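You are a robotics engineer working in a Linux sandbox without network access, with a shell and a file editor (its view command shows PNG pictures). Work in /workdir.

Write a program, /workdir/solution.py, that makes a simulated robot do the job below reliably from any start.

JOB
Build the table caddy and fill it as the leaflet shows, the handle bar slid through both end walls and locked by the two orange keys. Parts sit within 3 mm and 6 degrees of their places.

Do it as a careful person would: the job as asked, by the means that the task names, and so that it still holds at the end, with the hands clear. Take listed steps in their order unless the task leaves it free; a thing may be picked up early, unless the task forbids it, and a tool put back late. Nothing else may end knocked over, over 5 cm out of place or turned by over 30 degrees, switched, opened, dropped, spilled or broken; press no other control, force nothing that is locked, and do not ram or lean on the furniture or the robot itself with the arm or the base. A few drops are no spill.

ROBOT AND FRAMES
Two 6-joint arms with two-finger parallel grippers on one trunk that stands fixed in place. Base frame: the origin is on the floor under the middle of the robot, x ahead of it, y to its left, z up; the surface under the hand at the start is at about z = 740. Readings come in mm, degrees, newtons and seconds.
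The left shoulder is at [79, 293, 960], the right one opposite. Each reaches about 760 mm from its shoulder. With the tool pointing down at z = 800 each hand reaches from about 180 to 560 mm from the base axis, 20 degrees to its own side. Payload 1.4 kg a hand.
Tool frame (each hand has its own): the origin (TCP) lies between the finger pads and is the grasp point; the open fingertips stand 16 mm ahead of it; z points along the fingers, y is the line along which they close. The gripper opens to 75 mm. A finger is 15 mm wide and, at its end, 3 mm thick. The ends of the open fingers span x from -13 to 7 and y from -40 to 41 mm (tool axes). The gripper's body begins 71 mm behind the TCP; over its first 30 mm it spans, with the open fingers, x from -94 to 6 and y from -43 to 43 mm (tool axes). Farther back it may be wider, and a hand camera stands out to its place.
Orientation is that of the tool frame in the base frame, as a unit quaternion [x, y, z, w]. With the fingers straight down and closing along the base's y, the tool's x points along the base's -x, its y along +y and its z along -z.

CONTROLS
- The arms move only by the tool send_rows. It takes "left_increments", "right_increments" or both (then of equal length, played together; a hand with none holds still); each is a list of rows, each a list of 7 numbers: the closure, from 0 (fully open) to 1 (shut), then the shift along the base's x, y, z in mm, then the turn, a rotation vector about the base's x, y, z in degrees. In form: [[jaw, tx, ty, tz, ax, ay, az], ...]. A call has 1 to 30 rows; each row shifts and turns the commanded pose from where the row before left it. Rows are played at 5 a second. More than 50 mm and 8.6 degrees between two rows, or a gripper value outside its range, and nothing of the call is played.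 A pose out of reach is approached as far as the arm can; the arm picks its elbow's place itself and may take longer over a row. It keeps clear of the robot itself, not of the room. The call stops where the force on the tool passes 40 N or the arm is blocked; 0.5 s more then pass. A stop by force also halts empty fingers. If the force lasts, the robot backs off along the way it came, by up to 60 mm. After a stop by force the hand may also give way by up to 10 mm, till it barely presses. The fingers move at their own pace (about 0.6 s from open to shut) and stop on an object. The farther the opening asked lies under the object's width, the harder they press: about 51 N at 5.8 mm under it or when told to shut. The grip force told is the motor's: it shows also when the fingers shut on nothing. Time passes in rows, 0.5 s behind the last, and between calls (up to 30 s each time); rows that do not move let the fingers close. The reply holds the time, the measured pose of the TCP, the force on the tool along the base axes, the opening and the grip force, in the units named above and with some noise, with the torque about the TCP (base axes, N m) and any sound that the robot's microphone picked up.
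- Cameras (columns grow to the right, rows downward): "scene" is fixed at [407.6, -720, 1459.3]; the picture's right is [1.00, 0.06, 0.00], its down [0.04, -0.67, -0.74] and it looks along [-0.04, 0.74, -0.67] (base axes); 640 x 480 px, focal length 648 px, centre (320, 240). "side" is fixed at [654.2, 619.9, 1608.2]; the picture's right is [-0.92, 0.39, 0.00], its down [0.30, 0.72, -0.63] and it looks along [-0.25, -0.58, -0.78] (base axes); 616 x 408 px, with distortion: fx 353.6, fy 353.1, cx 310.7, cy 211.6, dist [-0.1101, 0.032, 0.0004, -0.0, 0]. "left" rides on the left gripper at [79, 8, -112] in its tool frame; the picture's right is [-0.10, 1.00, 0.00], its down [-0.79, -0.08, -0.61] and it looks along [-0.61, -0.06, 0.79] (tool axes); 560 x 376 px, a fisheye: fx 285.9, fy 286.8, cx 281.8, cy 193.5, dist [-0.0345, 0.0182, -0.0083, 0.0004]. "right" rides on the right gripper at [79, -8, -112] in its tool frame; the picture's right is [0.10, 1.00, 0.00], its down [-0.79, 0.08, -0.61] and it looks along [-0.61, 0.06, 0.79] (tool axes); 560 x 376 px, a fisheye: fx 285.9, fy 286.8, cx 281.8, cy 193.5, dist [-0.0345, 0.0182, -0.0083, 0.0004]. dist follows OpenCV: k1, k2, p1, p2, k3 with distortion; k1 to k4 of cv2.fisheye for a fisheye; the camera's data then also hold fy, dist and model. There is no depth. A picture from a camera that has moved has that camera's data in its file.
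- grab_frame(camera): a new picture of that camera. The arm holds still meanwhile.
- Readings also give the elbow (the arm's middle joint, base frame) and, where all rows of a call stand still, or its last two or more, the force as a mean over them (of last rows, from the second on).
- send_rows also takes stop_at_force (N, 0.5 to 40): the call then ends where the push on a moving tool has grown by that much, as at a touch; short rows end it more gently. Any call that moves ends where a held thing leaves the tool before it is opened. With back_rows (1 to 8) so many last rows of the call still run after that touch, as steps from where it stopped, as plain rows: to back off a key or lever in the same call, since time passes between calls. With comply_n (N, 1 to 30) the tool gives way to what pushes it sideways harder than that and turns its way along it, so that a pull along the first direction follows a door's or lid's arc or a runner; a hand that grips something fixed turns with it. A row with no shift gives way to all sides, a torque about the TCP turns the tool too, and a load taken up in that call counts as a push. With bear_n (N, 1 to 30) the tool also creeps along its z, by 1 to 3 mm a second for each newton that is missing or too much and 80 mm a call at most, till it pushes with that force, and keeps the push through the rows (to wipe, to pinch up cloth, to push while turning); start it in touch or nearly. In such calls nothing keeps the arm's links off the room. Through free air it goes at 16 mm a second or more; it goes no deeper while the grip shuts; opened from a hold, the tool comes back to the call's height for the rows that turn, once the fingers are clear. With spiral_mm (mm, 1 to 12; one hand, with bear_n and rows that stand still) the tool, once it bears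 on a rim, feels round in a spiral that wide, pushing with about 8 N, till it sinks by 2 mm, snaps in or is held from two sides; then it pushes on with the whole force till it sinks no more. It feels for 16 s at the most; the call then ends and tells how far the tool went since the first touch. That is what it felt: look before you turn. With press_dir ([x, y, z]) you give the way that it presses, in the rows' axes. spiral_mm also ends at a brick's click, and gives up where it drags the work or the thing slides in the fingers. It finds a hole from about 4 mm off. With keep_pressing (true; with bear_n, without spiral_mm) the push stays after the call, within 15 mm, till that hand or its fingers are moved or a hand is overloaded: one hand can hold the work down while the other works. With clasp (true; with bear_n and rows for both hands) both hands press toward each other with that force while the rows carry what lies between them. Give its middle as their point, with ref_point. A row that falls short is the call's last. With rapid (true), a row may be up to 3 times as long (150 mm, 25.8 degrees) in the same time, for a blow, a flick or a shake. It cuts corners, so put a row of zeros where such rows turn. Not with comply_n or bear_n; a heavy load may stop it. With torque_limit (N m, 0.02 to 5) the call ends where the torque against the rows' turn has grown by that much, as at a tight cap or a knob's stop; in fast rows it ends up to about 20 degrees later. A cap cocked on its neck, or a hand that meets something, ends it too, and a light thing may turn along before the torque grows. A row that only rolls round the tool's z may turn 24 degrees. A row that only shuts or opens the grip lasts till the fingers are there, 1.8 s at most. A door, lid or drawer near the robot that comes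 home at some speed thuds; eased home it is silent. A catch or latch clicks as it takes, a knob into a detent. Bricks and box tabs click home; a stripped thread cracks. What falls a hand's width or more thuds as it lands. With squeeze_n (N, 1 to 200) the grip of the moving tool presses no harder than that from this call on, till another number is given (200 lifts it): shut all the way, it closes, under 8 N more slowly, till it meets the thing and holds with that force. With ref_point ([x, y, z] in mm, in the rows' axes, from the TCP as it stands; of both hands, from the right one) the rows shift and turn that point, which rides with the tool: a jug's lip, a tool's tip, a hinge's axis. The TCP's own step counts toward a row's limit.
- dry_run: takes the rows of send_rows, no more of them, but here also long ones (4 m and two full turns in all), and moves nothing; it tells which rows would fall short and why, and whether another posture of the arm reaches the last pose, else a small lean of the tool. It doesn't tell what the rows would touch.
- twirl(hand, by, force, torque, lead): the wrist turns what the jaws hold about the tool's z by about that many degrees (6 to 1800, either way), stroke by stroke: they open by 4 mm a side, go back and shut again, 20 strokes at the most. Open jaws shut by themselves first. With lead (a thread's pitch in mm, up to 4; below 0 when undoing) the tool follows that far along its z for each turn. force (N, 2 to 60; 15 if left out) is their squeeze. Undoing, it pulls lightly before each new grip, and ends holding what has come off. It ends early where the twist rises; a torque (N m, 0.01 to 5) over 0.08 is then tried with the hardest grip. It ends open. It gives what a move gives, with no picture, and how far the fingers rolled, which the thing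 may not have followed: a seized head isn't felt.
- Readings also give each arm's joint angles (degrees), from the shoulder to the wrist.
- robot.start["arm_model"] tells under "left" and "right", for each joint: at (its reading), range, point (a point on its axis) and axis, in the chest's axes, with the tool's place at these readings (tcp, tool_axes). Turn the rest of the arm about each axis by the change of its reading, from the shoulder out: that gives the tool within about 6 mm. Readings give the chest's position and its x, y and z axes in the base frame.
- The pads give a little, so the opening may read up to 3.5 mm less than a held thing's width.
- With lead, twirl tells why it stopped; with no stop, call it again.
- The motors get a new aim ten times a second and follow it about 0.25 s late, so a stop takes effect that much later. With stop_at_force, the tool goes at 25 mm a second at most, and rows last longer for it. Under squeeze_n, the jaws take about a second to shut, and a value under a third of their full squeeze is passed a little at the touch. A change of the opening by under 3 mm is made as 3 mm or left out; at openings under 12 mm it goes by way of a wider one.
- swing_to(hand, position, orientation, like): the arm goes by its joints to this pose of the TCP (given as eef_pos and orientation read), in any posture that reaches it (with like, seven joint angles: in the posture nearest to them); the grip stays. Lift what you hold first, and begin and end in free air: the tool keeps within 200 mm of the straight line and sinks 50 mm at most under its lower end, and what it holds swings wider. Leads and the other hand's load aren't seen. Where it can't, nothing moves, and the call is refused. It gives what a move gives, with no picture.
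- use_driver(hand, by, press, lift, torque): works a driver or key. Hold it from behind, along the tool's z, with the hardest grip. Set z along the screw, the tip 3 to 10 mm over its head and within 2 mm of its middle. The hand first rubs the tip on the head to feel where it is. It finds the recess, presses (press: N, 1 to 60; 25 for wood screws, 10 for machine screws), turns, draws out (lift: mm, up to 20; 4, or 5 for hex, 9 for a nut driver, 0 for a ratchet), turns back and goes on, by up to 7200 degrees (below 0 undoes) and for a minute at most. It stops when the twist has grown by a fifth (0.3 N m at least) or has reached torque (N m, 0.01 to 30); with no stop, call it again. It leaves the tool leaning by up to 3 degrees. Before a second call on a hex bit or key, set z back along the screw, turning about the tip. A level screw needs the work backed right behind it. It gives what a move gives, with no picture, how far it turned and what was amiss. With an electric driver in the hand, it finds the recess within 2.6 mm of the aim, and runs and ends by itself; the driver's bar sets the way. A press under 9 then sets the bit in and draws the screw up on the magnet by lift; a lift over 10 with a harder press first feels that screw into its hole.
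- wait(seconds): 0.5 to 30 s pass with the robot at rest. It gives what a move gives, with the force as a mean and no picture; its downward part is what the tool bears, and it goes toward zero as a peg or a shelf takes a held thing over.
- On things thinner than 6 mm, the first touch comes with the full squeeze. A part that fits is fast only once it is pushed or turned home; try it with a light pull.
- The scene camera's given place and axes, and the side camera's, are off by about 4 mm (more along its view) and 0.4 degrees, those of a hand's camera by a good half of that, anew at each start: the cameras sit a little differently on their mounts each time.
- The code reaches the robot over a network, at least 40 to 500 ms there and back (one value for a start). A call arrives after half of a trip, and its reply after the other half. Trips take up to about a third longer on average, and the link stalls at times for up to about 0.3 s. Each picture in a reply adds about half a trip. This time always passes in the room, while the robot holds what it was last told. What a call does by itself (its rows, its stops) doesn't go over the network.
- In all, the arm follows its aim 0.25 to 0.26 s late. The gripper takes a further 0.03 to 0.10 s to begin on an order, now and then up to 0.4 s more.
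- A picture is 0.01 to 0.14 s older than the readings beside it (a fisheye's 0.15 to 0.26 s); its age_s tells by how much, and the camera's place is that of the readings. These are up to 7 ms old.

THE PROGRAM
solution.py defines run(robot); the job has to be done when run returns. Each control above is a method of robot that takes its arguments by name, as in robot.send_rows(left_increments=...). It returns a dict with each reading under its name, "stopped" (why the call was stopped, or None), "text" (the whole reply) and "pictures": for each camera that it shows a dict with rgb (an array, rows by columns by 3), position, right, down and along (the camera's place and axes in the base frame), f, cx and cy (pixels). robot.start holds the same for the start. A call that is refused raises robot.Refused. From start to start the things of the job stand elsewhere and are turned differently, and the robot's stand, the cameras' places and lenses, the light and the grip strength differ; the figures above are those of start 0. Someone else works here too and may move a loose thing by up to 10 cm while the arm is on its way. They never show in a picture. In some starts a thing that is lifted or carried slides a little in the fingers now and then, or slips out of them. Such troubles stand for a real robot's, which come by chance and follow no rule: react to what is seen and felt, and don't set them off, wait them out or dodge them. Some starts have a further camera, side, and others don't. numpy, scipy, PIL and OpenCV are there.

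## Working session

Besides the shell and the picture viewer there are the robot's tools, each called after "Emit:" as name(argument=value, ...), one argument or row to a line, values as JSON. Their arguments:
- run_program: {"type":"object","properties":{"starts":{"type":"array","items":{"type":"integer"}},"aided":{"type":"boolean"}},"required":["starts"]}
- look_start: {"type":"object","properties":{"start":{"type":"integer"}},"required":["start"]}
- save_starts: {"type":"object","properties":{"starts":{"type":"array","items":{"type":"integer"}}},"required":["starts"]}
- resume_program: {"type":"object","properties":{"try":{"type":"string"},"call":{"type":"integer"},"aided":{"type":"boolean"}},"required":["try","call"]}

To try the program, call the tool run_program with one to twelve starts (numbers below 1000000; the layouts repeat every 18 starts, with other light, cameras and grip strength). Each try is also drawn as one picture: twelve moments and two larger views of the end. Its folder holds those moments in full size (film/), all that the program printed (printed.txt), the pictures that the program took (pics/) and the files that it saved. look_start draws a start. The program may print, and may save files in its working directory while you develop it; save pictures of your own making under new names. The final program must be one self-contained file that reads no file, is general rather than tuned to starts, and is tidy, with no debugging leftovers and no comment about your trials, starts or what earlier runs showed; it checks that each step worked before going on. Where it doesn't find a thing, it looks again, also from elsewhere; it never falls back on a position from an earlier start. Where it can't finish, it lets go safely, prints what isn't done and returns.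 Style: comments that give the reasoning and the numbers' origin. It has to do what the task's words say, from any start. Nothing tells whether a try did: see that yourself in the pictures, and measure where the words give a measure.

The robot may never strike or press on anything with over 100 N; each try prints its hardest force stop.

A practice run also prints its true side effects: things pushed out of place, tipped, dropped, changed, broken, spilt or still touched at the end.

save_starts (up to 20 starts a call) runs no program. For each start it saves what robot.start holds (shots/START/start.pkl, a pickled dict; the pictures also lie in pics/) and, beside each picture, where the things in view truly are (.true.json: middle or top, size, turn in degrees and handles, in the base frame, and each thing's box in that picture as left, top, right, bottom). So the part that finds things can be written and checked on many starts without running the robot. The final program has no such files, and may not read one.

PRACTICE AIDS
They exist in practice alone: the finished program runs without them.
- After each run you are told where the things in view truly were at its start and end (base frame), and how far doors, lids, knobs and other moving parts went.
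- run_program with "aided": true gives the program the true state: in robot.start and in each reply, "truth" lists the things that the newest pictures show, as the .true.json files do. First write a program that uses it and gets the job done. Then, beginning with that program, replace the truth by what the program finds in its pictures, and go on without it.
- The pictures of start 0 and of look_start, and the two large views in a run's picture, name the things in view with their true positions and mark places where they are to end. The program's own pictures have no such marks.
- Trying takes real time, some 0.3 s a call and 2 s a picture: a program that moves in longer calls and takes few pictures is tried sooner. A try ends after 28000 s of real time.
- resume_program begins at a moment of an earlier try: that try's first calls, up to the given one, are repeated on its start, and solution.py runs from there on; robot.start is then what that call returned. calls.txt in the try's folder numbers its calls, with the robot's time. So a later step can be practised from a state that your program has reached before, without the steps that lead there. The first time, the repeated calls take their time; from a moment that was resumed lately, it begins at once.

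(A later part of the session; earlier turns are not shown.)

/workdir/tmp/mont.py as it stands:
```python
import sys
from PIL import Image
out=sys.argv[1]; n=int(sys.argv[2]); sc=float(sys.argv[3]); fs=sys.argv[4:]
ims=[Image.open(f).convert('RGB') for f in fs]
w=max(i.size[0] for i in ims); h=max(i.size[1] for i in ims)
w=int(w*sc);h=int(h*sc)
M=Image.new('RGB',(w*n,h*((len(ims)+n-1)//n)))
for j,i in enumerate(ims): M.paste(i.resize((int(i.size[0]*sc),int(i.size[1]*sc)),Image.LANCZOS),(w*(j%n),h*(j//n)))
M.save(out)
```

View /workdir/runs/024_start0/film.png

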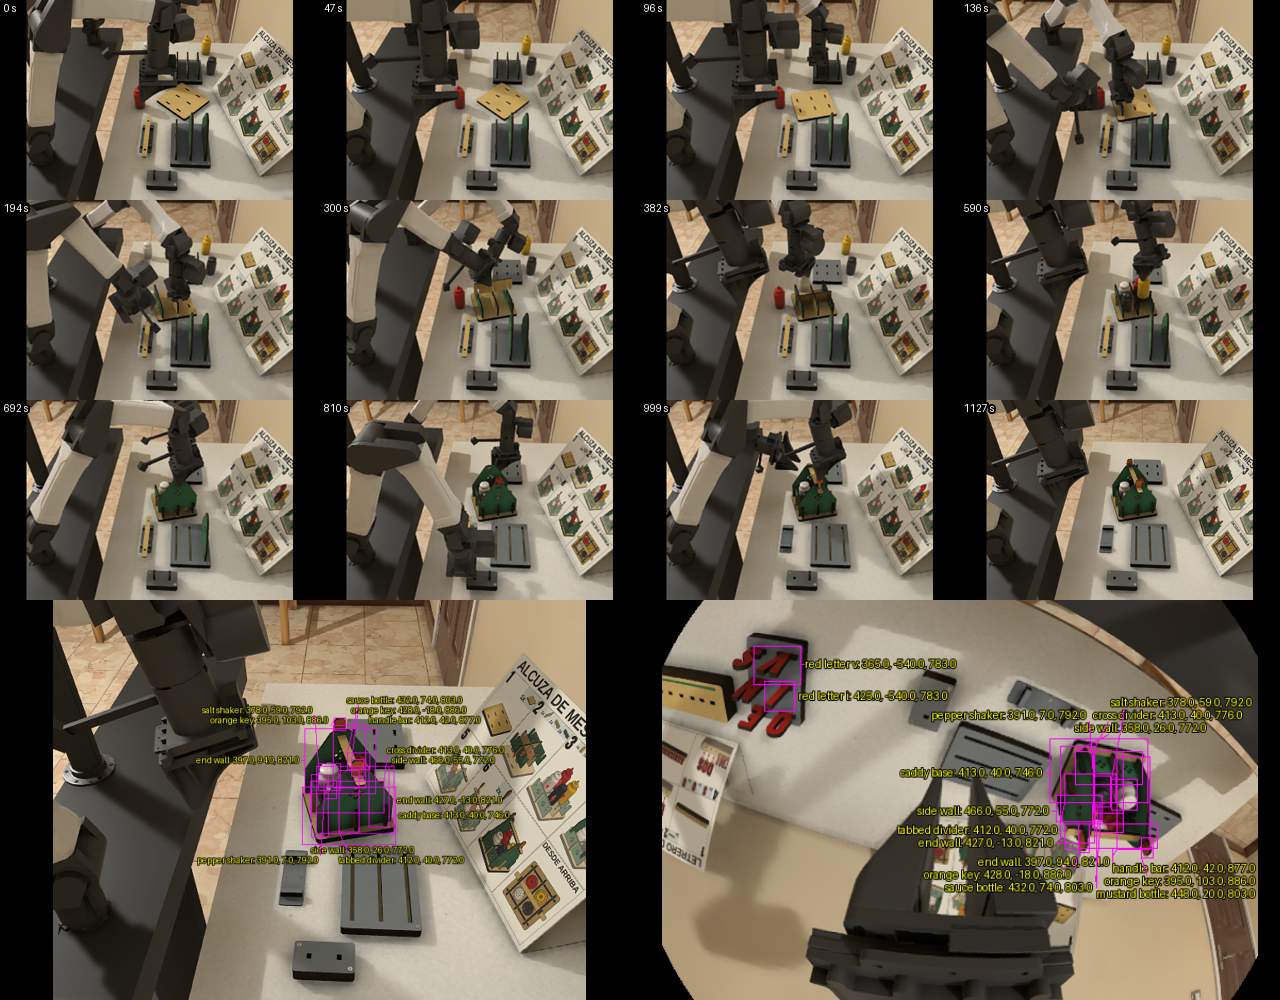

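```bash
cd /workdir; for s in 0 1; do grep -v "look \|CHECKP\|guess\|site " runs/024_start$s/log.txt | cut -c1-190; echo; done
```

```text
[20 27s]    slots [71.4 90. ]
[20 27s] TRUE caddy base [450  62 746] y137.0 t0;
[20 27s] move base left [-30.   68.7   9.5] [-1.  0.  0.] [406.  38.] -75.0 12
[20 27s] base left [-30.   68.7   9.5] [ 0.  0. -1.]
[29 61s] pinch (array([ 1.4 ,  0.59, -0.1 ]), array([ 0.02, -0.  , -0.03]))
[30 63s]    shut 15.4
[31 66s]    dragged 15.4
[36 73s] TRUE caddy base [411  39 746] y106.0 t0;
[36 73s] side wall left [ 0.  0. 31.] [ 0.  0. -1.]
[40 84s]    refit side wall 0 0.27
[40 84s]    refit side wall 0 0.28
[40 84s] TROUBLE the side wall isn't where it was
[42 88s] side wall left [ 0.  0. 31.] [ 0.  0. -1.]
[54 102s]    shut 5.4
[62 119s]    refit side wall 0.5 0.51
[62 119s]    refit side wall 0.5 0.5
[63 122s] gate 8.5 [ 1.    0.07 12.83  0.03 -0.42 -0.1 ] [-0.73 -0.53  7.78 -0.12  0.21 -0.04] F [0.6, 0.9, 11.2]
[67 125s]    refit side wall 0.53 0.57
[67 125s]    refit side wall 0.53 0.56
[67 125s]    seen [-0.46 -0.82  8.74 -0.17 -0.    0.07]
[74 132s]    refit side wall 0.54 0.56
[74 132s]    refit side wall 0.54 0.55
[78 138s] gate 8.5 [ 0.18 -0.37 12.38  0.11 -0.15 -0.  ] [-0.49  0.24  3.66  0.21 -0.22 -0.11] F [-0.3, 0.4, -0.2]
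[83 143s] home [-0.27 -0.    0.2   0.   -0.15  0.01]
[90 152s]    refit side wall 0.52 0.52
[90 152s]    refit side wall 0.52 0.51
[90 152s] checked side wall [-0.19  0.03  0.15  0.11 -0.12  0.01]
[90 152s] TRUE caddy base [411  39 746] y105.0 t0; side wall [357  24 772] y-75.0 t0; side wall [515 250 778] y-90.0 t0;
[90 152s] tabbed divider left [ 0.  0. 31.] [ 0.  0. -1.]
[99 167s]    shut 5.4
[110 187s] gate 8.5 [ 0.73  0.52 12.42 -0.09  0.03  0.05] [-1.1  -0.    7.54 -0.12  0.27  0.07] F [-3.3, 1.2, 9.3]
[114 190s]    seen [-0.05 -1.14  8.6  -0.16  0.01 -0.11]
[121 198s] gate 8.5 [-0.39 -0.3  12.4  -0.14  0.07  0.04] [ 0.21  0.28  5.09 -0.   -0.01  0.03] F [-0.7, -0.4, 1.2]
[126 203s] home [-0.23  0.16  0.29  0.04  0.09  0.03]
[133 212s] checked tabbed divider [-0.06  0.15  0.66 -0.17  0.22  0.01]
[133 212s] TRUE caddy base [411  39 746] y106.0 t0; tabbed divider [411  39 772] y-74.0 t0;
[133 212s] side wall left [-1.39  0.   30.9 ] [ 0.14  0.   -0.99]
[144 229s]    shut 5.4
[151 241s]    refit side wall 0.41 0.41
[151 241s]    refit side wall 0.41 0.41
[153 243s]    SLID [-1.7   0.03  0.49 -0.02  0.35  0.05]
[157 249s] gate 8.5 [-0.81 -0.13 13.2   0.03 -0.02  0.09] [ 0.03 -0.34  5.11  0.02  0.06 -0.11] F [-0.7, 0.7, 1.4]
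[160 252s]    refit side wall 0.47 0.46
[160 252s]    refit side wall 0.47 0.46
[162 254s] home [ 0.05  0.08  0.31 -0.16  0.26  0.03]
[169 264s]    refit side wall 0.44 0.43
[169 264s]    refit side wall 0.44 0.42
[169 264s] checked side wall [ 0.18  0.18  0.07  0.08  0.05 -0.01]
[169 264s] TRUE caddy base [411  39 746] y105.0 t0; side wall [357  24 772] y-75.0 t0; side wall [465  53 772] y-75.0 t0;
[169 264s] cross divider right [22.43 -0.   40.69] [-0.74  0.   -0.67]
[178 280s]    shut 5.1
[194 314s] gate 48 [ 0.35 -0.05 51.34  0.05 -0.16  0.14] [ 1.75  0.56 42.07  0.28 -0.39  0.15] F [0.0, -0.2, 2.2]
[204 326s] gate 26 [-0.03 -0.08 30.31  0.22  0.11  0.21] [-0.29  0.89 20.28 -0.03  0.02  0.1 ] F [0.3, 0.2, 2.2]
[211 333s] home [-0.78 -0.16  0.18 -0.03 -0.06  0.05]
[220 344s] checked cross divider [-0.25 -0.15 -0.04  0.22 -0.09  0.02]
[220 344s] TRUE caddy base [412  40 746] y105.0 t0; cross divider [412  40 776] y-164.0 t0;
[220 344s] salt shaker left [ 0.    0.   82.45] [ 0.  0. -1.]
[229 360s]    shut 33.9
[240 384s] gate 48 [-0.13 -0.14 52.24 -0.11  0.15  0.13] [-0.21  1.27 42.88  0.07 -0.02 -0.  ] F [-0.4, 0.2, 0.2]
[245 390s]    refit salt shaker 0.52 0.59
[245 390s]    refit salt shaker 0.52 0.57
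[246 392s] down [-1.28 -1.24  0.39 -0.18  0.25  0.06] F [-3.9, 2.8, 5.6]
[253 400s] down [-0.89 -0.06  1.09  0.17  0.02 -0.06] F [0.1, -2.6, 5.5]
[260 408s] checked salt shaker [ 1.36 -0.16  0.    0.    0.    0.  ]
[260 408s] TRUE caddy base [412  40 746] y105.0 t0; salt shaker [377  58 792] y97.0 t0;
[260 408s] pepper shaker left [-3.09  0.   81.96] [ 0.31  0.   -0.95]
[271 427s]    shut 33.9
[280 442s]    refit pepper shaker 0.29 0.45
[280 442s]    refit pepper shaker 0.45 0.45
[280 442s]    SLID [-0.31 -0.08  3.83 -0.28  1.2  -0.06]
[283 448s] gate 48 [ 0.36 -0.45 52.   -0.04 -0.02  0.04] [ 0.97 -0.17 44.17  0.02 -0.09 -0.1 ] F [-0.4, 0.6, 0.6]
[289 454s]    SLID [ 4.23 -0.13 -2.6   0.05  0.46  0.06]
[293 461s] down [-1.48 -0.94  0.2  -0.    0.21 -0.02] F [-0.1, -0.6, 9.0]
[302 471s] down [-0.73  0.04 -0.    0.1   0.08 -0.12] F [0.1, -0.2, 9.6]
[309 481s] checked pepper shaker [-0.98  0.6   0.    0.    0.    0.  ]
[309 481s] TRUE caddy base [412  40 746] y105.0 t0; pepper shaker [391   6 792] y-55.0 t0;
[309 481s] sauce bottle left [-0.78  1.35 91.83] [ 0.08 -0.14 -0.99]
[321 499s]    shut 29.1
[329 517s]    refit sauce bottle 0.4 0.38
[329 517s]    refit sauce bottle 0.4 0.38
[331 520s]    refit sauce bottle 0.48 0.51
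[331 520s]    refit sauce bottle 0.48 0.56
[331 520s]    SLID [-3.55  0.12 -2.02 -0.24  1.24 -0.03]
[334 525s] gate 48 [ 0.27  0.41 52.1  -0.01  0.04  0.06] [-0.95 -0.5  41.85 -0.02 -0.09  0.07] F [2.2, 0.0, 0.0]
[344 538s] down [-2.63  1.46 -1.02  0.47  0.33 -0.03] F [-3.9, 2.1, 4.2]
[351 546s] down [-1.6   1.15 -0.69  0.19  0.35  0.04] F [-0.1, 1.6, 5.9]
[357 553s] down [-0.76  0.04 -0.44  0.05  0.09 -0.07] F [2.1, -1.7, 4.7]
[364 562s] checked sauce bottle [-0.01 -0.45  0.    0.    0.    0.  ]
[364 562s] TRUE caddy base [412  40 746] y105.0 t0; sauce bottle [432  73 803] y105.0 t0;
[364 562s] mustard bottle left [-2.98 -0.8  91.46] [ 0.3   0.08 -0.95]
[374 579s]    shut 28.8
[388 606s] gate 48 [ 0.3   0.02 52.51 -0.08 -0.12  0.14] [-0.64 -0.47 44.35  0.04 -0.02 -0.02] F [0.0, 0.3, 0.5]
[397 618s] down [-0.84 -0.1  -0.9  -0.02  0.11 -0.03] F [-1.7, 1.1, 3.8]
[404 626s] checked mustard bottle [ 1.07 -0.02  0.    0.    0.    0.  ]
[404 626s] TRUE caddy base [412  40 746] y105.0 t0; mustard bottle [448  19 803] y-123.0 t0;
[404 626s] end wall right [  2.76  -0.   122.61] [-0.28  0.   -0.96]
[415 645s]    shut 5.8
[434 682s] gate 48 [-1.8   0.79 53.47 -0.1   0.22 -0.08] [ 1.98 -0.11 41.37  0.09 -0.27  0.12] F [1.9, 0.8, 0.8]
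[442 692s] gate 26 [-0.   -0.39 30.26  0.14  0.16 -0.07] [ 0.63  0.84 19.87 -0.23 -0.21 -0.03] F [0.5, -0.6, 0.8]
[447 698s] home [ 0.1  -0.12 -0.23  0.02  0.11  0.02]
[454 708s] checked end wall [ 0.09  0.07 -0.25  0.11  0.06 -0.03]
[454 708s] TRUE caddy base [412  40 746] y105.0 t0; end wall [427 -15 821] y-164.0 t0; end wall [ 515 -155  815] y-90.0 t0;
[454 708s] end wall right [  5.3   -0.   121.48] [-0.53  0.   -0.85]
[465 727s]    shut 5.8
[484 766s] gate 48 [-0.9   0.04 53.15 -0.2  -0.07 -0.2 ] [-0.07 -0.87 42.7   0.04  0.15  0.  ] F [-1.6, -2.9, -0.3]
[492 777s] gate 26 [-0.63 -0.94 30.2   0.01  0.23  0.09] [ 1.64  0.73 21.38  0.01 -0.08 -0.11] F [-1.7, -3.7, 2.5]
[497 783s] home [-0.11 -0.4  -0.19 -0.    0.09 -0.16]
[504 792s] checked end wall [-0.21 -0.32 -0.16  0.09  0.03 -0.06]
[504 792s] TRUE caddy base [413  40 746] y105.0 t0; end wall [428 -14 821] y-165.0 t0; end wall [397  94 821] y-165.0 t0;
[504 792s] handle bar right [80.76  0.   10.11] [-0.28  0.   -0.96]
[517 813s]    shut 15.4
[535 851s] gate 148 [152.02  -0.07  -0.45   0.01  -0.02  -0.05] [143.29  -0.53   0.21  -0.14   0.02   0.05] F [2.7, 0.0, -1.3]
[539 854s]    seen [143.74  -0.7   -0.55  -0.27   0.12  -0.05]
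[544 860s] slid 135 [134.11  -0.23  -0.4   -0.16   0.3   -0.11] [405.9   38.81]
[549 867s] slid 105 [104.35  -0.37  -0.41  -0.02   0.27  -0.17] [405.73  38.34]
[554 875s] slid 75 [74.37 -0.5  -0.19  0.05  0.44 -0.28] [405.75  38.41]
[559 882s] slid 48 [46.8   0.45 -0.06  0.31 -0.02 -0.08] [405.74  38.43]
[572 901s] gate 36 [40.3  -0.59  0.35 -0.27 -0.18 -0.04] [30.86  0.56  0.31  0.18  0.28  0.27] F [-3.1, -0.8, -0.4]
[576 904s]    seen [31.4   0.7   0.28  0.22  0.26  0.24]
[581 911s] slid 22 [21.56 -0.04  0.19  0.26  0.38  0.09] [405.86  38.65]
[586 918s] slid 1.5 [ 2.52 -0.05 -0.1   0.06  0.17  0.04] [405.96  38.61]
[593 927s] bar [ 2.29 -0.1  -0.01  0.11  0.04  0.01] 5.2676015959602225 -2.666565268231814
[593 927s] TRUE caddy base [413  40 746] y105.0 t0; handle bar [413  37 877] y-75.0 t0;
[593 927s] key right [ 2.76 -0.   29.61] [-0.28  0.   -0.96]
[604 956s]    shut 5.1
[611 990s] spare 5.4144795938489665 -3.7234492216510446
[623 1006s] gate 17 [ 0.11 -0.19 20.55  0.08  0.08  0.31] [ 0.42 -0.79 11.54 -0.05  0.02 -0.28] F [2.1, 1.7, 0.9]
[628 1011s] home [ 0.23  0.11 -0.38  0.08 -0.02  0.32]
[633 1017s] pushed [ 0.53 -0.26  1.76 -0.03  0.02 -0.22] [ -2.48   0.05 124.77] 0.5381080813694226 1.0453422857125219
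[638 1023s] pushed [ 0.19 -0.24  0.98  0.36 -0.22 -0.14] [ -2.78   0.02 124.79] 0.4159356092578079 1.3416728411629535
[645 1032s] checked key [0.11 0.21 0.14 0.17 0.86 0.23]
[645 1032s] TRUE caddy base [413  40 746] y105.0 t0; orange key [427 -19 886] y-165.0 t0; orange key [ 407 -295  770] y-90.0 t0;
[645 1032s] key right [ 4.07 -0.   29.14] [-0.41  0.   -0.91]
[657 1052s]    shut 5.1
[665 1075s] spare 1.2709252184665232 0.3440385216014903
[677 1091s] gate 17 [-0.49  1.74 20.86  0.27 -0.13  0.02] [ 0.63  1.23 16.17  0.02  0.05 -0.13] F [1.6, 3.0, 5.2]
[681 1094s]    seen [ 0.66  0.56 16.81 -0.07  0.14 -0.14]
[687 1103s] gate 17 [ 0.21 -0.62 20.91 -0.21  0.28  0.01] [ 0.54  0.92 10.86  0.08 -0.27  0.03] F [2.2, 1.8, 0.9]
[692 1108s] home [ 0.1  -0.24 -0.03  0.02  0.44 -0.18]
[699 1117s] checked key [ 0.13 -0.16 -0.16  0.46 -1.23 -0.77]
[699 1117s] TRUE caddy base [413  40 746] y105.0 t0; orange key [428 -18 886] y-164.0 t0; orange key [395 103 886] y-165.0 t0;
[701 1127s] real 1519 s

[20 27s]    slots [81.29 88.  ]
[20 27s] TRUE caddy base [362 -34 746] y-75.0 t0;
[20 27s] move base right [ 30.  -68.7   9.5] [ 1. -0.  0.] [369.  20.] -105.00000000000001 13
[20 27s] base right [ 30.  -68.7   9.5] [ 0.  0. -1.]
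[31 67s] pinch (array([-0.4 , -0.16, -0.22]), array([ 0.15, -0.28, -0.17]))
[32 69s]    shut 15.4
[33 72s]    dragged 15.4
[38 79s] TRUE caddy base [361  24 746] y-104.0 t0;
[38 79s] side wall left [ 2.76  0.   30.61] [-0.28  0.   -0.96]
[51 104s]    shut 5.3
[61 132s]    refit side wall 0.4 0.42
[61 132s]    refit side wall 0.4 0.42
[65 138s] gate 8.5 [ 2.05  0.61 12.69  0.13 -0.25 -0.13] [ 0.22 -0.27  3.17 -0.08 -0.03  0.02] F [-2.5, 2.4, 0.1]
[70 143s]    refit side wall 0.46 0.48
[70 143s]    refit side wall 0.46 0.48
[70 143s] home [ 0.1   0.23  0.21 -0.03 -0.09 -0.05]
[79 155s] checked side wall [-0.28  0.01  0.1  -0.12 -0.02 -0.07]
[79 155s] TRUE caddy base [362  24 746] y-104.0 t0; side wall [475 200 778] y-90.0 t0; side wall [308  38 772] y76.0 t0;
[79 155s] tabbed divider left [ 0.  0. 31.] [ 0.  0. -1.]
[94 181s]    shut 5.4
[110 216s] gate 8.5 [ 0.9   0.39 12.93  0.06 -0.13 -0.09] [ 0.47  0.2   3.73  0.25 -0.08 -0.02] F [-1.5, 1.9, 1.0]
[117 222s] home [-0.39 -0.28 -0.04  0.12 -0.03  0.02]
[124 232s] checked tabbed divider [-0.37 -0.27  0.03  0.04 -0.02 -0.01]
[124 232s] TRUE caddy base [362  24 746] y-104.0 t0; tabbed divider [362  24 772] y76.0 t0;
[124 232s] side wall left [ 1.39 -0.   30.9 ] [-0.14  0.   -0.99]
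[135 248s]    shut 5.4
[140 258s]    refit side wall 0.46 0.48
[140 258s]    refit side wall 0.46 0.48
[144 265s] gate 8.5 [-0.5  -0.11 11.66 -0.03  0.12 -0.07] [ 0.23  0.38  2.66 -0.14  0.02 -0.01] F [-3.1, 2.6, 0.6]
[147 267s]    refit side wall 0.31 0.31
[147 267s]    refit side wall 0.31 0.33
[149 270s] home [-0.09  0.08  0.13  0.31  0.25  0.07]
[156 279s]    refit side wall 0.36 0.38
[156 279s]    refit side wall 0.36 0.38
[156 279s] checked side wall [ 0.05 -0.03 -0.08 -0.12  0.18  0.06]
[156 279s] TRUE caddy base [361  24 746] y-104.0 t0; side wall [416  10 772] y-104.0 t0; side wall [307  38 772] y76.0 t0;
[156 279s] cross divider right [28.43 -0.   41.66] [-0.64  0.   -0.77]
[167 300s]    shut 5.0
[182 335s] gate 48 [-0.57  0.48 52.01 -0.07 -0.04 -0.13] [-0.29 -0.54 43.51 -0.02 -0.   -0.12] F [-0.7, -0.9, 0.8]
[189 344s] gate 26 [-0.11 -0.02 29.98  0.2  -0.1  -0.08] [-0.37  0.57 21.66  0.16 -0.01  0.13] F [0.2, -0.6, 1.3]
[194 350s] home [-0.72  0.05 -0.22  0.32  0.27 -0.15]
[201 361s] checked cross divider [-0.17  0.03 -0.01  0.05 -0.01 -0.12]
[201 361s] TRUE caddy base [362  24 746] y-104.0 t0; cross divider [362  23 776] y166.0 t0;
[201 361s] salt shaker right [-3.93 -2.27 81.36] [ 0.39  0.23 -0.89]
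[215 383s]    shut 34.2
[224 399s]    refit salt shaker 0.54 0.7
[228 406s] gate 48 [ 0.43 -0.31 51.96  0.1  -0.04 -0.16] [-0.77 -1.23 40.16 -0.28  0.13 -0.1 ] F [-1.0, -1.6, -0.3]
[237 418s] down [ 0.34  0.38 -0.68 -0.17 -0.23  0.36] F [-0.5, 0.5, 5.0]
[244 428s] checked salt shaker [0.12 1.4  0.   0.   0.   0.  ]
[244 428s] TRUE caddy base [362  24 746] y-104.0 t0; salt shaker [341  59 792] y-55.0 t0;
[244 428s] pepper shaker left [ 0.    0.   82.45] [ 0.  0. -1.]
[255 448s]    shut 33.8
[263 467s]    refit pepper shaker 0.22 0.24
[263 467s]    refit pepper shaker 0.22 0.28
[265 470s]    refit pepper shaker 0.37 0.3
[265 470s]    refit pepper shaker 0.37 0.52
[265 470s]    SLID [ 2.93 -0.22 -2.84  0.16 11.75 -0.05]
[269 478s] gate 48 [ 0.94  1.92 52.94  0.2  -0.13 -0.22] [-2.42  1.03 46.87  0.44  0.81  0.09] F [-2.5, -0.3, 6.7]
[271 479s]    refit pepper shaker 0.0 0.1
[271 479s]    refit pepper shaker 0.0 0.0
[273 482s]    refit pepper shaker 0.22 0.18
[273 482s]    refit pepper shaker 0.22 0.2
[273 482s]    seen [-1.29  1.17 47.5   0.68  0.82 -0.11]
[277 486s]    refit pepper shaker 0.04 0.0
[277 486s]    refit pepper shaker 0.04 0.0
[279 489s]    refit pepper shaker 0.22 0.25
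[279 489s]    refit pepper shaker 0.22 0.38
[279 489s]    SLID [ -0.46   0.04 -17.35  -0.09   9.55   0.02]
[281 493s] TROUBLE the left hand ran into something F [-1.6, -2.7, 5.6]
[295 513s] gate 48 [ 0.96  0.93 52.    0.33 -0.18 -0.32] [ 0.88  1.19 41.91  0.08 -0.19  0.33] F [-1.5, 1.4, 0.1]
[297 517s] TROUBLE the left hand ran into something F [-3.6, -2.2, 17.4]
[309 535s]    SLID [ 1.72  0.16  3.97  0.35  1.31 -0.05]
[311 538s] TROUBLE the left hand ran into something F [0.0, -3.1, -0.9]
[319 551s]    refit pepper shaker 0.1 0.28
[319 551s]    refit pepper shaker 0.1 0.33
[321 554s]    SLID [-2.3  -0.11 14.43  0.76 -6.14 -0.42]
[325 560s] gate 48 [ 0.05  2.02 52.32  0.17 -0.06 -0.01] [-2.06 -1.12 43.37 -0.07  0.39 -0.08] F [-0.1, -0.4, 0.3]
[330 566s]    refit pepper shaker 0.12 0.12
[330 566s]    refit pepper shaker 0.12 0.16
[335 573s] down [-2.14 -0.4   0.82 -0.03  0.4   0.01] F [-0.6, -0.9, 3.0]
[339 577s]    refit pepper shaker 0.12 0.26
[339 577s]    refit pepper shaker 0.12 0.29
[341 579s]    refit pepper shaker 0.54 0.21
[341 579s]    refit pepper shaker 0.54 0.14
[344 584s] down [-2.96 -1.62  1.07 -0.39  1.08 -0.17] F [-3.3, 2.4, 5.6]
[348 587s]    refit pepper shaker 0.26 0.31
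[348 587s]    refit pepper shaker 0.26 0.16
[350 589s]    refit pepper shaker 0.54 0.62
[350 589s]    refit pepper shaker 0.54 0.13
[353 594s] down [-0.32 -1.07  0.68 -0.16  0.19  0.09] F [-0.7, -0.3, 5.0]
[360 603s] checked pepper shaker [ 0.96 -0.6   0.    0.    0.    0.  ]
[360 603s] TRUE caddy base [400  55 746] y-105.0 t0; pepper shaker [365  35 792] y55.0 t0;
[360 603s] sauce bottle left [-3.93  2.27 90.86] [ 0.39 -0.23 -0.89]
[373 630s]    shut 29.0
[382 645s]    refit sauce bottle 0.29 0.28
[382 645s]    refit sauce bottle 0.29 0.28
[384 650s] gate 48 [-0.87  0.05 51.9  -0.    0.14 -0.06] [ 0.3   2.3  43.8   0.28 -0.16  0.26] F [0.0, 0.0, 0.5]
[390 657s]    refit sauce bottle 0.36 0.35
[390 657s]    refit sauce bottle 0.36 0.35
[393 662s] down [ 1.17  0.33  0.24  0.01 -0.19  0.06] F [-0.5, -0.2, 2.2]
[398 667s]    refit sauce bottle 0.33 0.33
[398 667s]    refit sauce bottle 0.33 0.38
[402 673s] down [ 0.22  0.64 -0.54  0.16 -0.04  0.08] F [-1.3, 1.6, 1.2]
[409 682s] checked sauce bottle [0.71 1.28 0.   0.   0.   0.  ]
[409 682s] TRUE caddy base [400  55 746] y-105.0 t0; sauce bottle [436  75 803] y-64.0 t0;
[409 682s] mustard bottle left [-2.19  2.19 91.46] [ 0.22 -0.22 -0.95]
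[417 698s]    shut 29.1
[424 714s]    refit mustard bottle 0.51 0.55
[424 714s]    refit mustard bottle 0.51 0.4
[426 716s]    refit mustard bottle 0.35 0.3
[426 716s]    refit mustard bottle 0.35 0.17
[430 725s] gate 48 [-2.6  -1.22 51.39 -0.24  0.31  0.18] [ 0.06 -0.16 42.59 -0.08 -0.05  0.06] F [0.3, -0.5, 1.0]
[435 730s]    refit mustard bottle 0.55 0.49
[435 730s]    refit mustard bottle 0.55 0.56
[439 737s] down [-0.58  0.62 -0.52  0.15 -0.05  0.13] F [2.7, -1.8, 4.5]
[446 746s] checked mustard bottle [0.67 0.6  0.   0.   0.   0.  ]
[446 746s] TRUE caddy base [400  55 746] y-105.0 t0; mustard bottle [421  20 803] y40.0 t0;
[446 746s] end wall right [  4.07  -0.   122.14] [-0.41  0.   -0.91]
[458 767s]    shut 5.8
[477 830s] gate 48 [ 0.6  -0.05 52.29 -0.02 -0.12  0.02] [ 0.45  0.7  41.8   0.08 -0.18 -0.02] F [-0.2, -0.2, 0.1]
[483 838s] gate 26 [ 0.8  -0.21 29.73  0.09 -0.22  0.03] [ 0.73  0.4  20.45 -0.01 -0.06 -0.06] F [0.7, 0.7, 0.6]
[488 844s] home [ 0.37 -0.42 -0.15 -0.05 -0.1  -0.03]
[495 855s] checked end wall [-0.03 -0.16 -0.21  0.06  0.06  0.03]
[495 855s] TRUE caddy base [400  55 746] y-105.0 t0; end wall [386   1 821] y165.0 t0; end wall [ 565 -205  815] y-90.0 t0;
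[495 855s] end wall right [-11.7    0.   111.48] [-0.53  0.   -0.85]
[505 874s] TROUBLE the right hand ran into something
[508 878s] end wall right [-11.7    0.   111.48] [-0.53  0.   -0.85]
[520 894s]    shut 5.6
[534 930s]    refit end wall 0.54 0.52
[534 930s]    refit end wall 0.54 0.53
[540 939s] gate 48 [ 0.82  3.24 48.23  0.38 -0.11  0.1 ] [-0.27  2.16 34.75  0.29  0.    0.  ] F [-1.6, -4.5, -0.4]
[542 942s] TROUBLE the right hand ran into something F [-1.7, -3.0, -1.6]
[551 960s] TROUBLE the right hand ran into something F [-2.4, -4.0, -2.0]
[563 978s]    refit end wall 0.5 0.5
[563 978s]    refit end wall 0.5 0.5
[567 984s] TROUBLE the right hand ran into something F [1.5, 1.9, 0.9]
[577 999s]    refit end wall 0.52 0.53
[577 999s]    refit end wall 0.52 0.53
[583 1008s] gate 48 [ 0.15  1.27 52.69  0.17  0.02 -0.19] [ 0.68  1.14 38.91  0.37 -0.02  0.13] F [0.0, 1.0, 0.1]
[592 1020s] gate 26 [ 0.06 -0.71 29.91 -0.11 -0.06  0.1 ] [ 0.38  0.23 19.79  0.23  0.04  0.09] F [-0.6, 0.3, -0.1]
[597 1026s]    SLID [ 0.01 -0.01  0.1  -0.12  1.57  0.06]
[597 1026s] home [-0.13 -0.04 -0.15  0.25 -0.05  0.07]
[604 1037s] checked end wall [-0.08  0.   -0.08  0.07  0.02  0.12]
[604 1037s] TRUE caddy base [401  55 746] y-105.0 t0; end wall [386   1 821] y165.0 t0; end wall [416 109 821] y165.0 t0;
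[604 1037s] handle bar right [82.07 -0.    9.64] [-0.41  0.   -0.91]
[618 1061s]    shut 15.0
[634 1095s] gate 148 [152.15   0.32  -1.11  -0.29  -0.26  -0.06] [143.48   1.53  -1.11   0.08  -0.12   0.23] F [-2.5, -1.7, 0.0]
[638 1099s]    seen [144.3    1.33  -0.38   0.17   0.09   0.05]
[643 1105s] slid 135 [134.56   0.64  -0.3    0.13   0.03   0.06] [409.1   49.63]
[648 1113s] slid 105 [104.92   1.03  -0.25   0.25   0.51   0.2 ] [409.17  49.61]
[653 1120s] slid 75 [76.84  0.17 -0.75  0.06 -0.03 -0.28] [409.18  49.68]
[658 1128s] slid 48 [49.49  0.46 -0.12 -0.01  0.48 -0.11] [409.16  49.73]
[670 1146s] gate 36 [40.4  -0.08  0.07 -0.13  0.18  0.  ] [33.05  0.12 -0.96 -0.12 -0.45  0.09] F [-3.0, -1.3, 0.1]
[674 1150s]    seen [33.61  0.57 -0.6  -0.02 -0.43 -0.02]
[681 1159s] gate 36 [39.64 -0.5  -0.44 -0.09 -0.03  0.11] [33.72  0.51 -1.06 -0.23 -0.65  0.06] F [-2.9, -1.4, 0.6]
[685 1163s]    seen [34.25  0.38 -0.69 -0.07 -0.38 -0.07]
[692 1172s] gate 36 [39.68 -0.67  0.12  0.22  0.24  0.18] [33.59 -0.4  -0.9  -0.32 -0.47  0.05] F [-2.5, -1.8, 0.1]
[696 1176s]    seen [34.39  0.64 -0.06 -0.26 -0.37 -0.14]
[704 1186s] gate 36 [40.47 -1.08  0.18 -0.01 -0.07  0.18] [32.56 -0.17 -0.52  0.19 -0.45 -0.14] F [-1.1, -0.8, -0.2]
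[708 1190s]    seen [33.17 -0.05 -0.17  0.16 -0.36 -0.09]
[713 1197s] slid 22 [22.07 -0.01 -0.19 -0.19 -0.27 -0.12] [409.17  49.89]
[718 1204s] slid 1.5 [ 3.18  0.39  0.01  0.07 -0.24 -0.07] [409.27  50.04]
[725 1213s] bar [ 4.2   0.28 -0.37  0.12  0.03 -0.01] 7.246010008174011 -4.970244266189496
[725 1213s] TRUE caddy base [401  56 746] y-105.0 t0; handle bar [401  51 877] y-105.0 t0;
[725 1213s] key right [-2.76  0.   29.61] [ 0.28  0.   -0.96]
[739 1236s]    shut 5.0
[741 1243s] TROUBLE no free way for the left hand F [-2.7, -2.8, 0.0]
[748 1293s] spare 7.057775825124885 -4.264868307327227
[763 1312s] gate 17 [-0.36 -0.15 21.82  0.1  -0.12  0.01] [-0.65 -0.62 11.81 -0.29  0.33  0.03] F [-1.0, 1.1, 0.7]
[768 1318s] home [-0.75 -0.67 -0.31 -0.3   0.26  0.44]
[773 1325s] pushed [ 0.15  0.3   1.71 -0.26  0.25 -0.03] [  0.19   0.3  124.75] 1.818314030290395 -0.07345547814642828
[778 1331s] pushed [ 0.73  0.22  1.61 -0.07  0.04 -0.24] [ -2.85   0.29 124.87] 0.5750318610615821 1.7573020388865217
[785 1340s] checked key [ 0.14  0.08 -0.01 -0.21  1.23 -0.74]
[785 1340s] TRUE caddy base [402  56 746] y-105.0 t0; orange key [387  -3 886] y-15.0 t0; orange key [ 457 -345  770] y-90.0 t0;
[785 1340s] key right [-6.43  0.   27.66] [ 0.64 -0.   -0.77]
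[796 1360s]    shut 5.1
[806 1387s]    SLID [ 1.58  0.08 -0.24  0.02 -0.57 -0.03]
[806 1387s] spare 1.755799619995173 0.6237824591311849
[822 1437s] gate 17 [-0.08  0.54 21.12  0.1  -0.16  0.02] [ 0.58 -2.44  8.72 -0.39  0.05 -0.11] F [0.4, -0.7, 0.6]
[827 1442s] home [ 0.42 -1.18  0.58 -0.24 -2.2   0.35]
[834 1452s] checked key [-0.26 -0.41 -0.07 -0.47  0.38  0.08]
[834 1452s] TRUE caddy base [402  56 746] y-105.0 t0; orange key [386  -3 886] y-16.0 t0; orange key [420 118 886] y-15.0 t0;
[836 1465s] real 2137 s
```

```bash
cd /workdir && cd runs/024_start1/ov && python /workdir/tmp/mont.py /workdir/tmp/a.png 3 0.55 253.png 263.png 265.png 271.png 273.png 279.png; cd /workdir; grep -n "look" runs/024_start1/log.txt | sed -n '/\[24[6-9]\|\[2[5-9]\|\[3[0-2]/p' | cut -c1-200 | head -40
```

```text
57:[27 61s]   look r leftra:98 base:91 sidewa:29 tabbed:68 sidewa:62 sauceb:45 handle:88
175:[248 436s]   look l leftra:100 rightr:75 base:98 sidewa:67 tabbed:68 sidewa:50 crossd:78 endwal:73 endwal:70 saltsh:74 pepper:39 mustar:45
176:[252 442s]   look l leftra:100 rightr:72 base:100 sidewa:65 tabbed:73 sidewa:63 crossd:70 endwal:72 endwal:64 saltsh:76 pepper:34 mustar:50
178:[263 467s]   look r leftra:100 rightr:98 keyblo:100 base:98 sidewa:69 tabbed:76 sidewa:74 crossd:61 endwal:51 endwal:75 saltsh:60 pepper:22 sauceb:58 mustar:75 handle:78 key:100 key:100
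181:[265 470s]   look l rightr:89 keyblo:100 base:100 sidewa:78 tabbed:86 sidewa:41 crossd:73 endwal:77 endwal:66 saltsh:58 handle:80 key:92 key:46 pepper:36
186:[271 479s]   look r leftra:100 rightr:100 keyblo:100 base:97 sidewa:65 tabbed:65 sidewa:73 crossd:74 endwal:47 endwal:82 pepper:0 sauceb:60 mustar:78 handle:75 key:100 key:100
189:[273 482s]   look l rightr:98 keyblo:100 base:57 sidewa:72 tabbed:91 sidewa:49 crossd:66 endwal:77 endwal:71 saltsh:31 handle:85 key:100 key:33 pepper:22
193:[277 486s]   look r leftra:100 rightr:98 keyblo:100 base:98 sidewa:72 tabbed:59 sidewa:73 crossd:62 endwal:44 endwal:84 pepper:4 sauceb:61 mustar:75 handle:78 key:100 key:100
196:[279 489s]   look l rightr:96 keyblo:100 base:94 sidewa:77 tabbed:86 sidewa:60 crossd:66 endwal:73 endwal:73 saltsh:36 handle:84 key:83 key:32 pepper:22
202:[290 505s]   look r leftra:94 rightr:98 keyblo:98 base:100 sidewa:2 tabbed:11 sidewa:8 crossd:0 endwal:46 endwal:79 pepper:0 sauceb:53 handle:77 key:100 key:100
203:[292 507s]   look l rightr:95 keyblo:93 base:89 sidewa:48 tabbed:71 sidewa:70 crossd:80 endwal:67 endwal:50 saltsh:44 pepper:15 handle:84
207:[307 532s]   look r leftra:78 rightr:100 keyblo:100 base:100 sidewa:0 tabbed:12 sidewa:7 crossd:0 endwal:52 endwal:81 pepper:31 sauceb:55 handle:77 key:97 key:97
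208:[309 535s]   look l rightr:96 keyblo:100 base:84 sidewa:52 tabbed:63 sidewa:59 crossd:91 endwal:71 endwal:68 saltsh:53 handle:89 pepper:40
211:[319 551s]   look r leftra:96 rightr:47 base:98 sidewa:64 tabbed:76 sidewa:62 crossd:85 endwal:94 saltsh:63 sauceb:40 mustar:81 pepper:10
214:[321 554s]   look l rightr:80 keyblo:100 base:94 sidewa:75 tabbed:100 sidewa:60 crossd:62 saltsh:63 pepper:72 sauceb:0 mustar:25 handle:87Traceback (most recent call last):
  File "/workdir/tmp/mont.py", line 4, in <module>
    ims=[Image.open(f).convert('RGB') for f in fs]
         ~~~~~~~~~~^^^
    fp = builtins.open(filename, "rb")
FileNotFoundError: [Errno 2] No such file or directory: '253.png'
```

View /workdir/tmp/a.png

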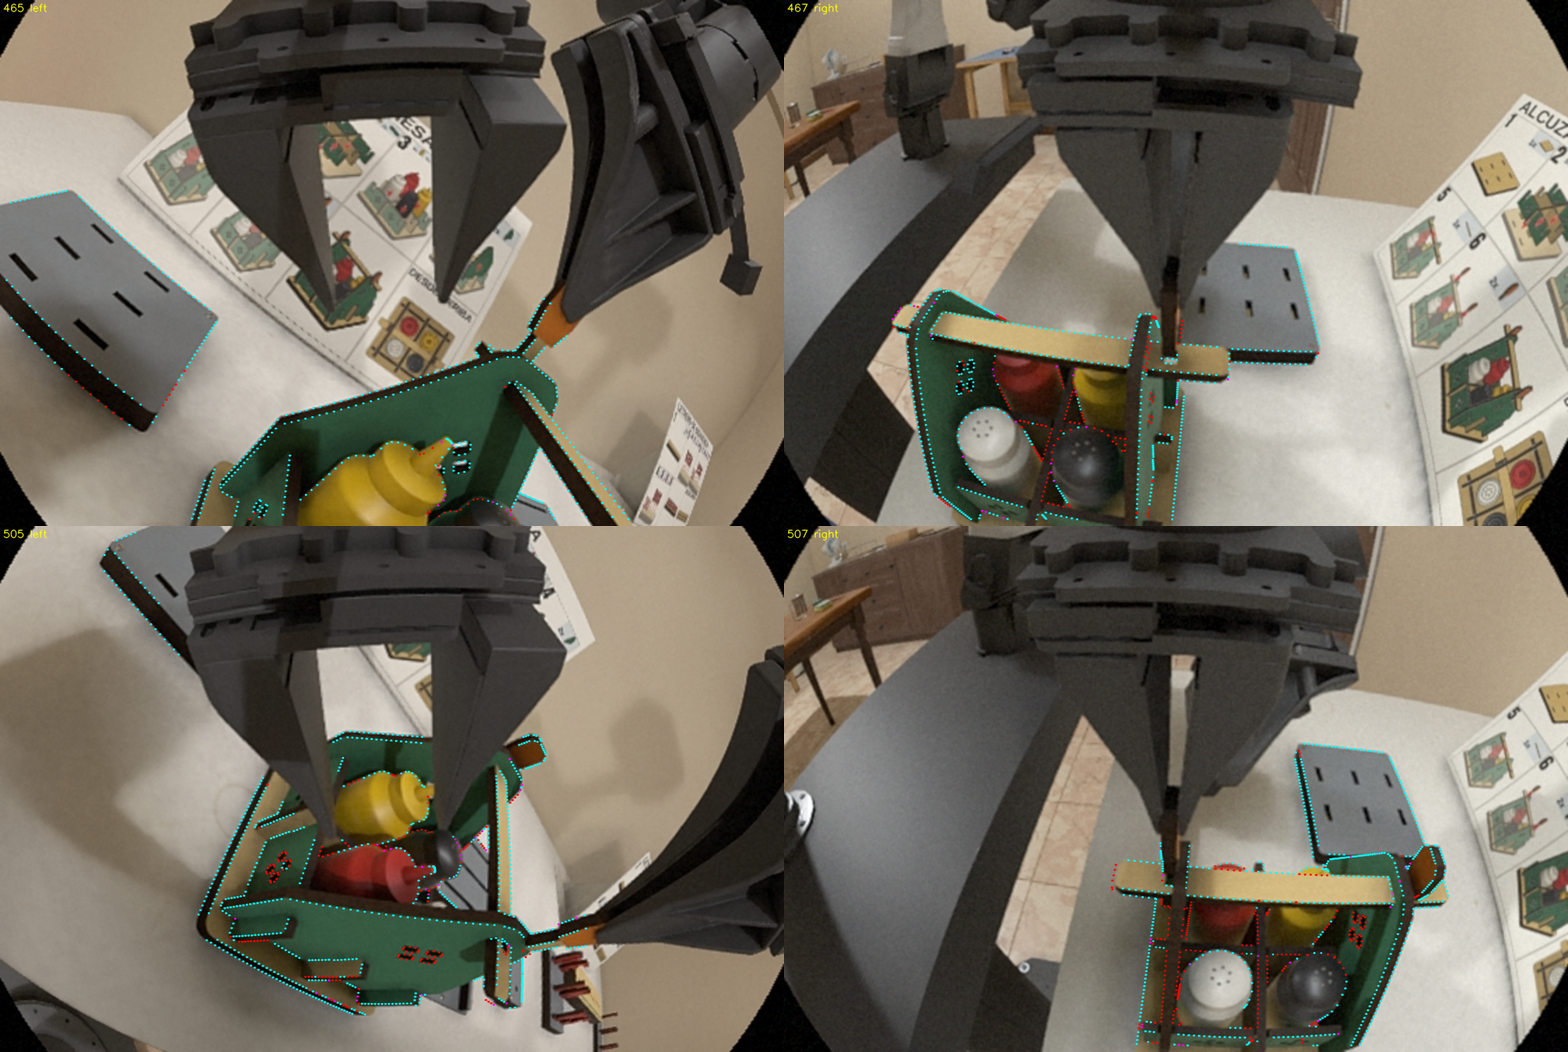

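```bash
cd /workdir && cd runs/024_start1/ov && python /workdir/tmp/mont.py /workdir/tmp/b.png 2 0.7 248.png 252.png 263.png 265.png 271.png 273.png
```

```text
(no output)
```

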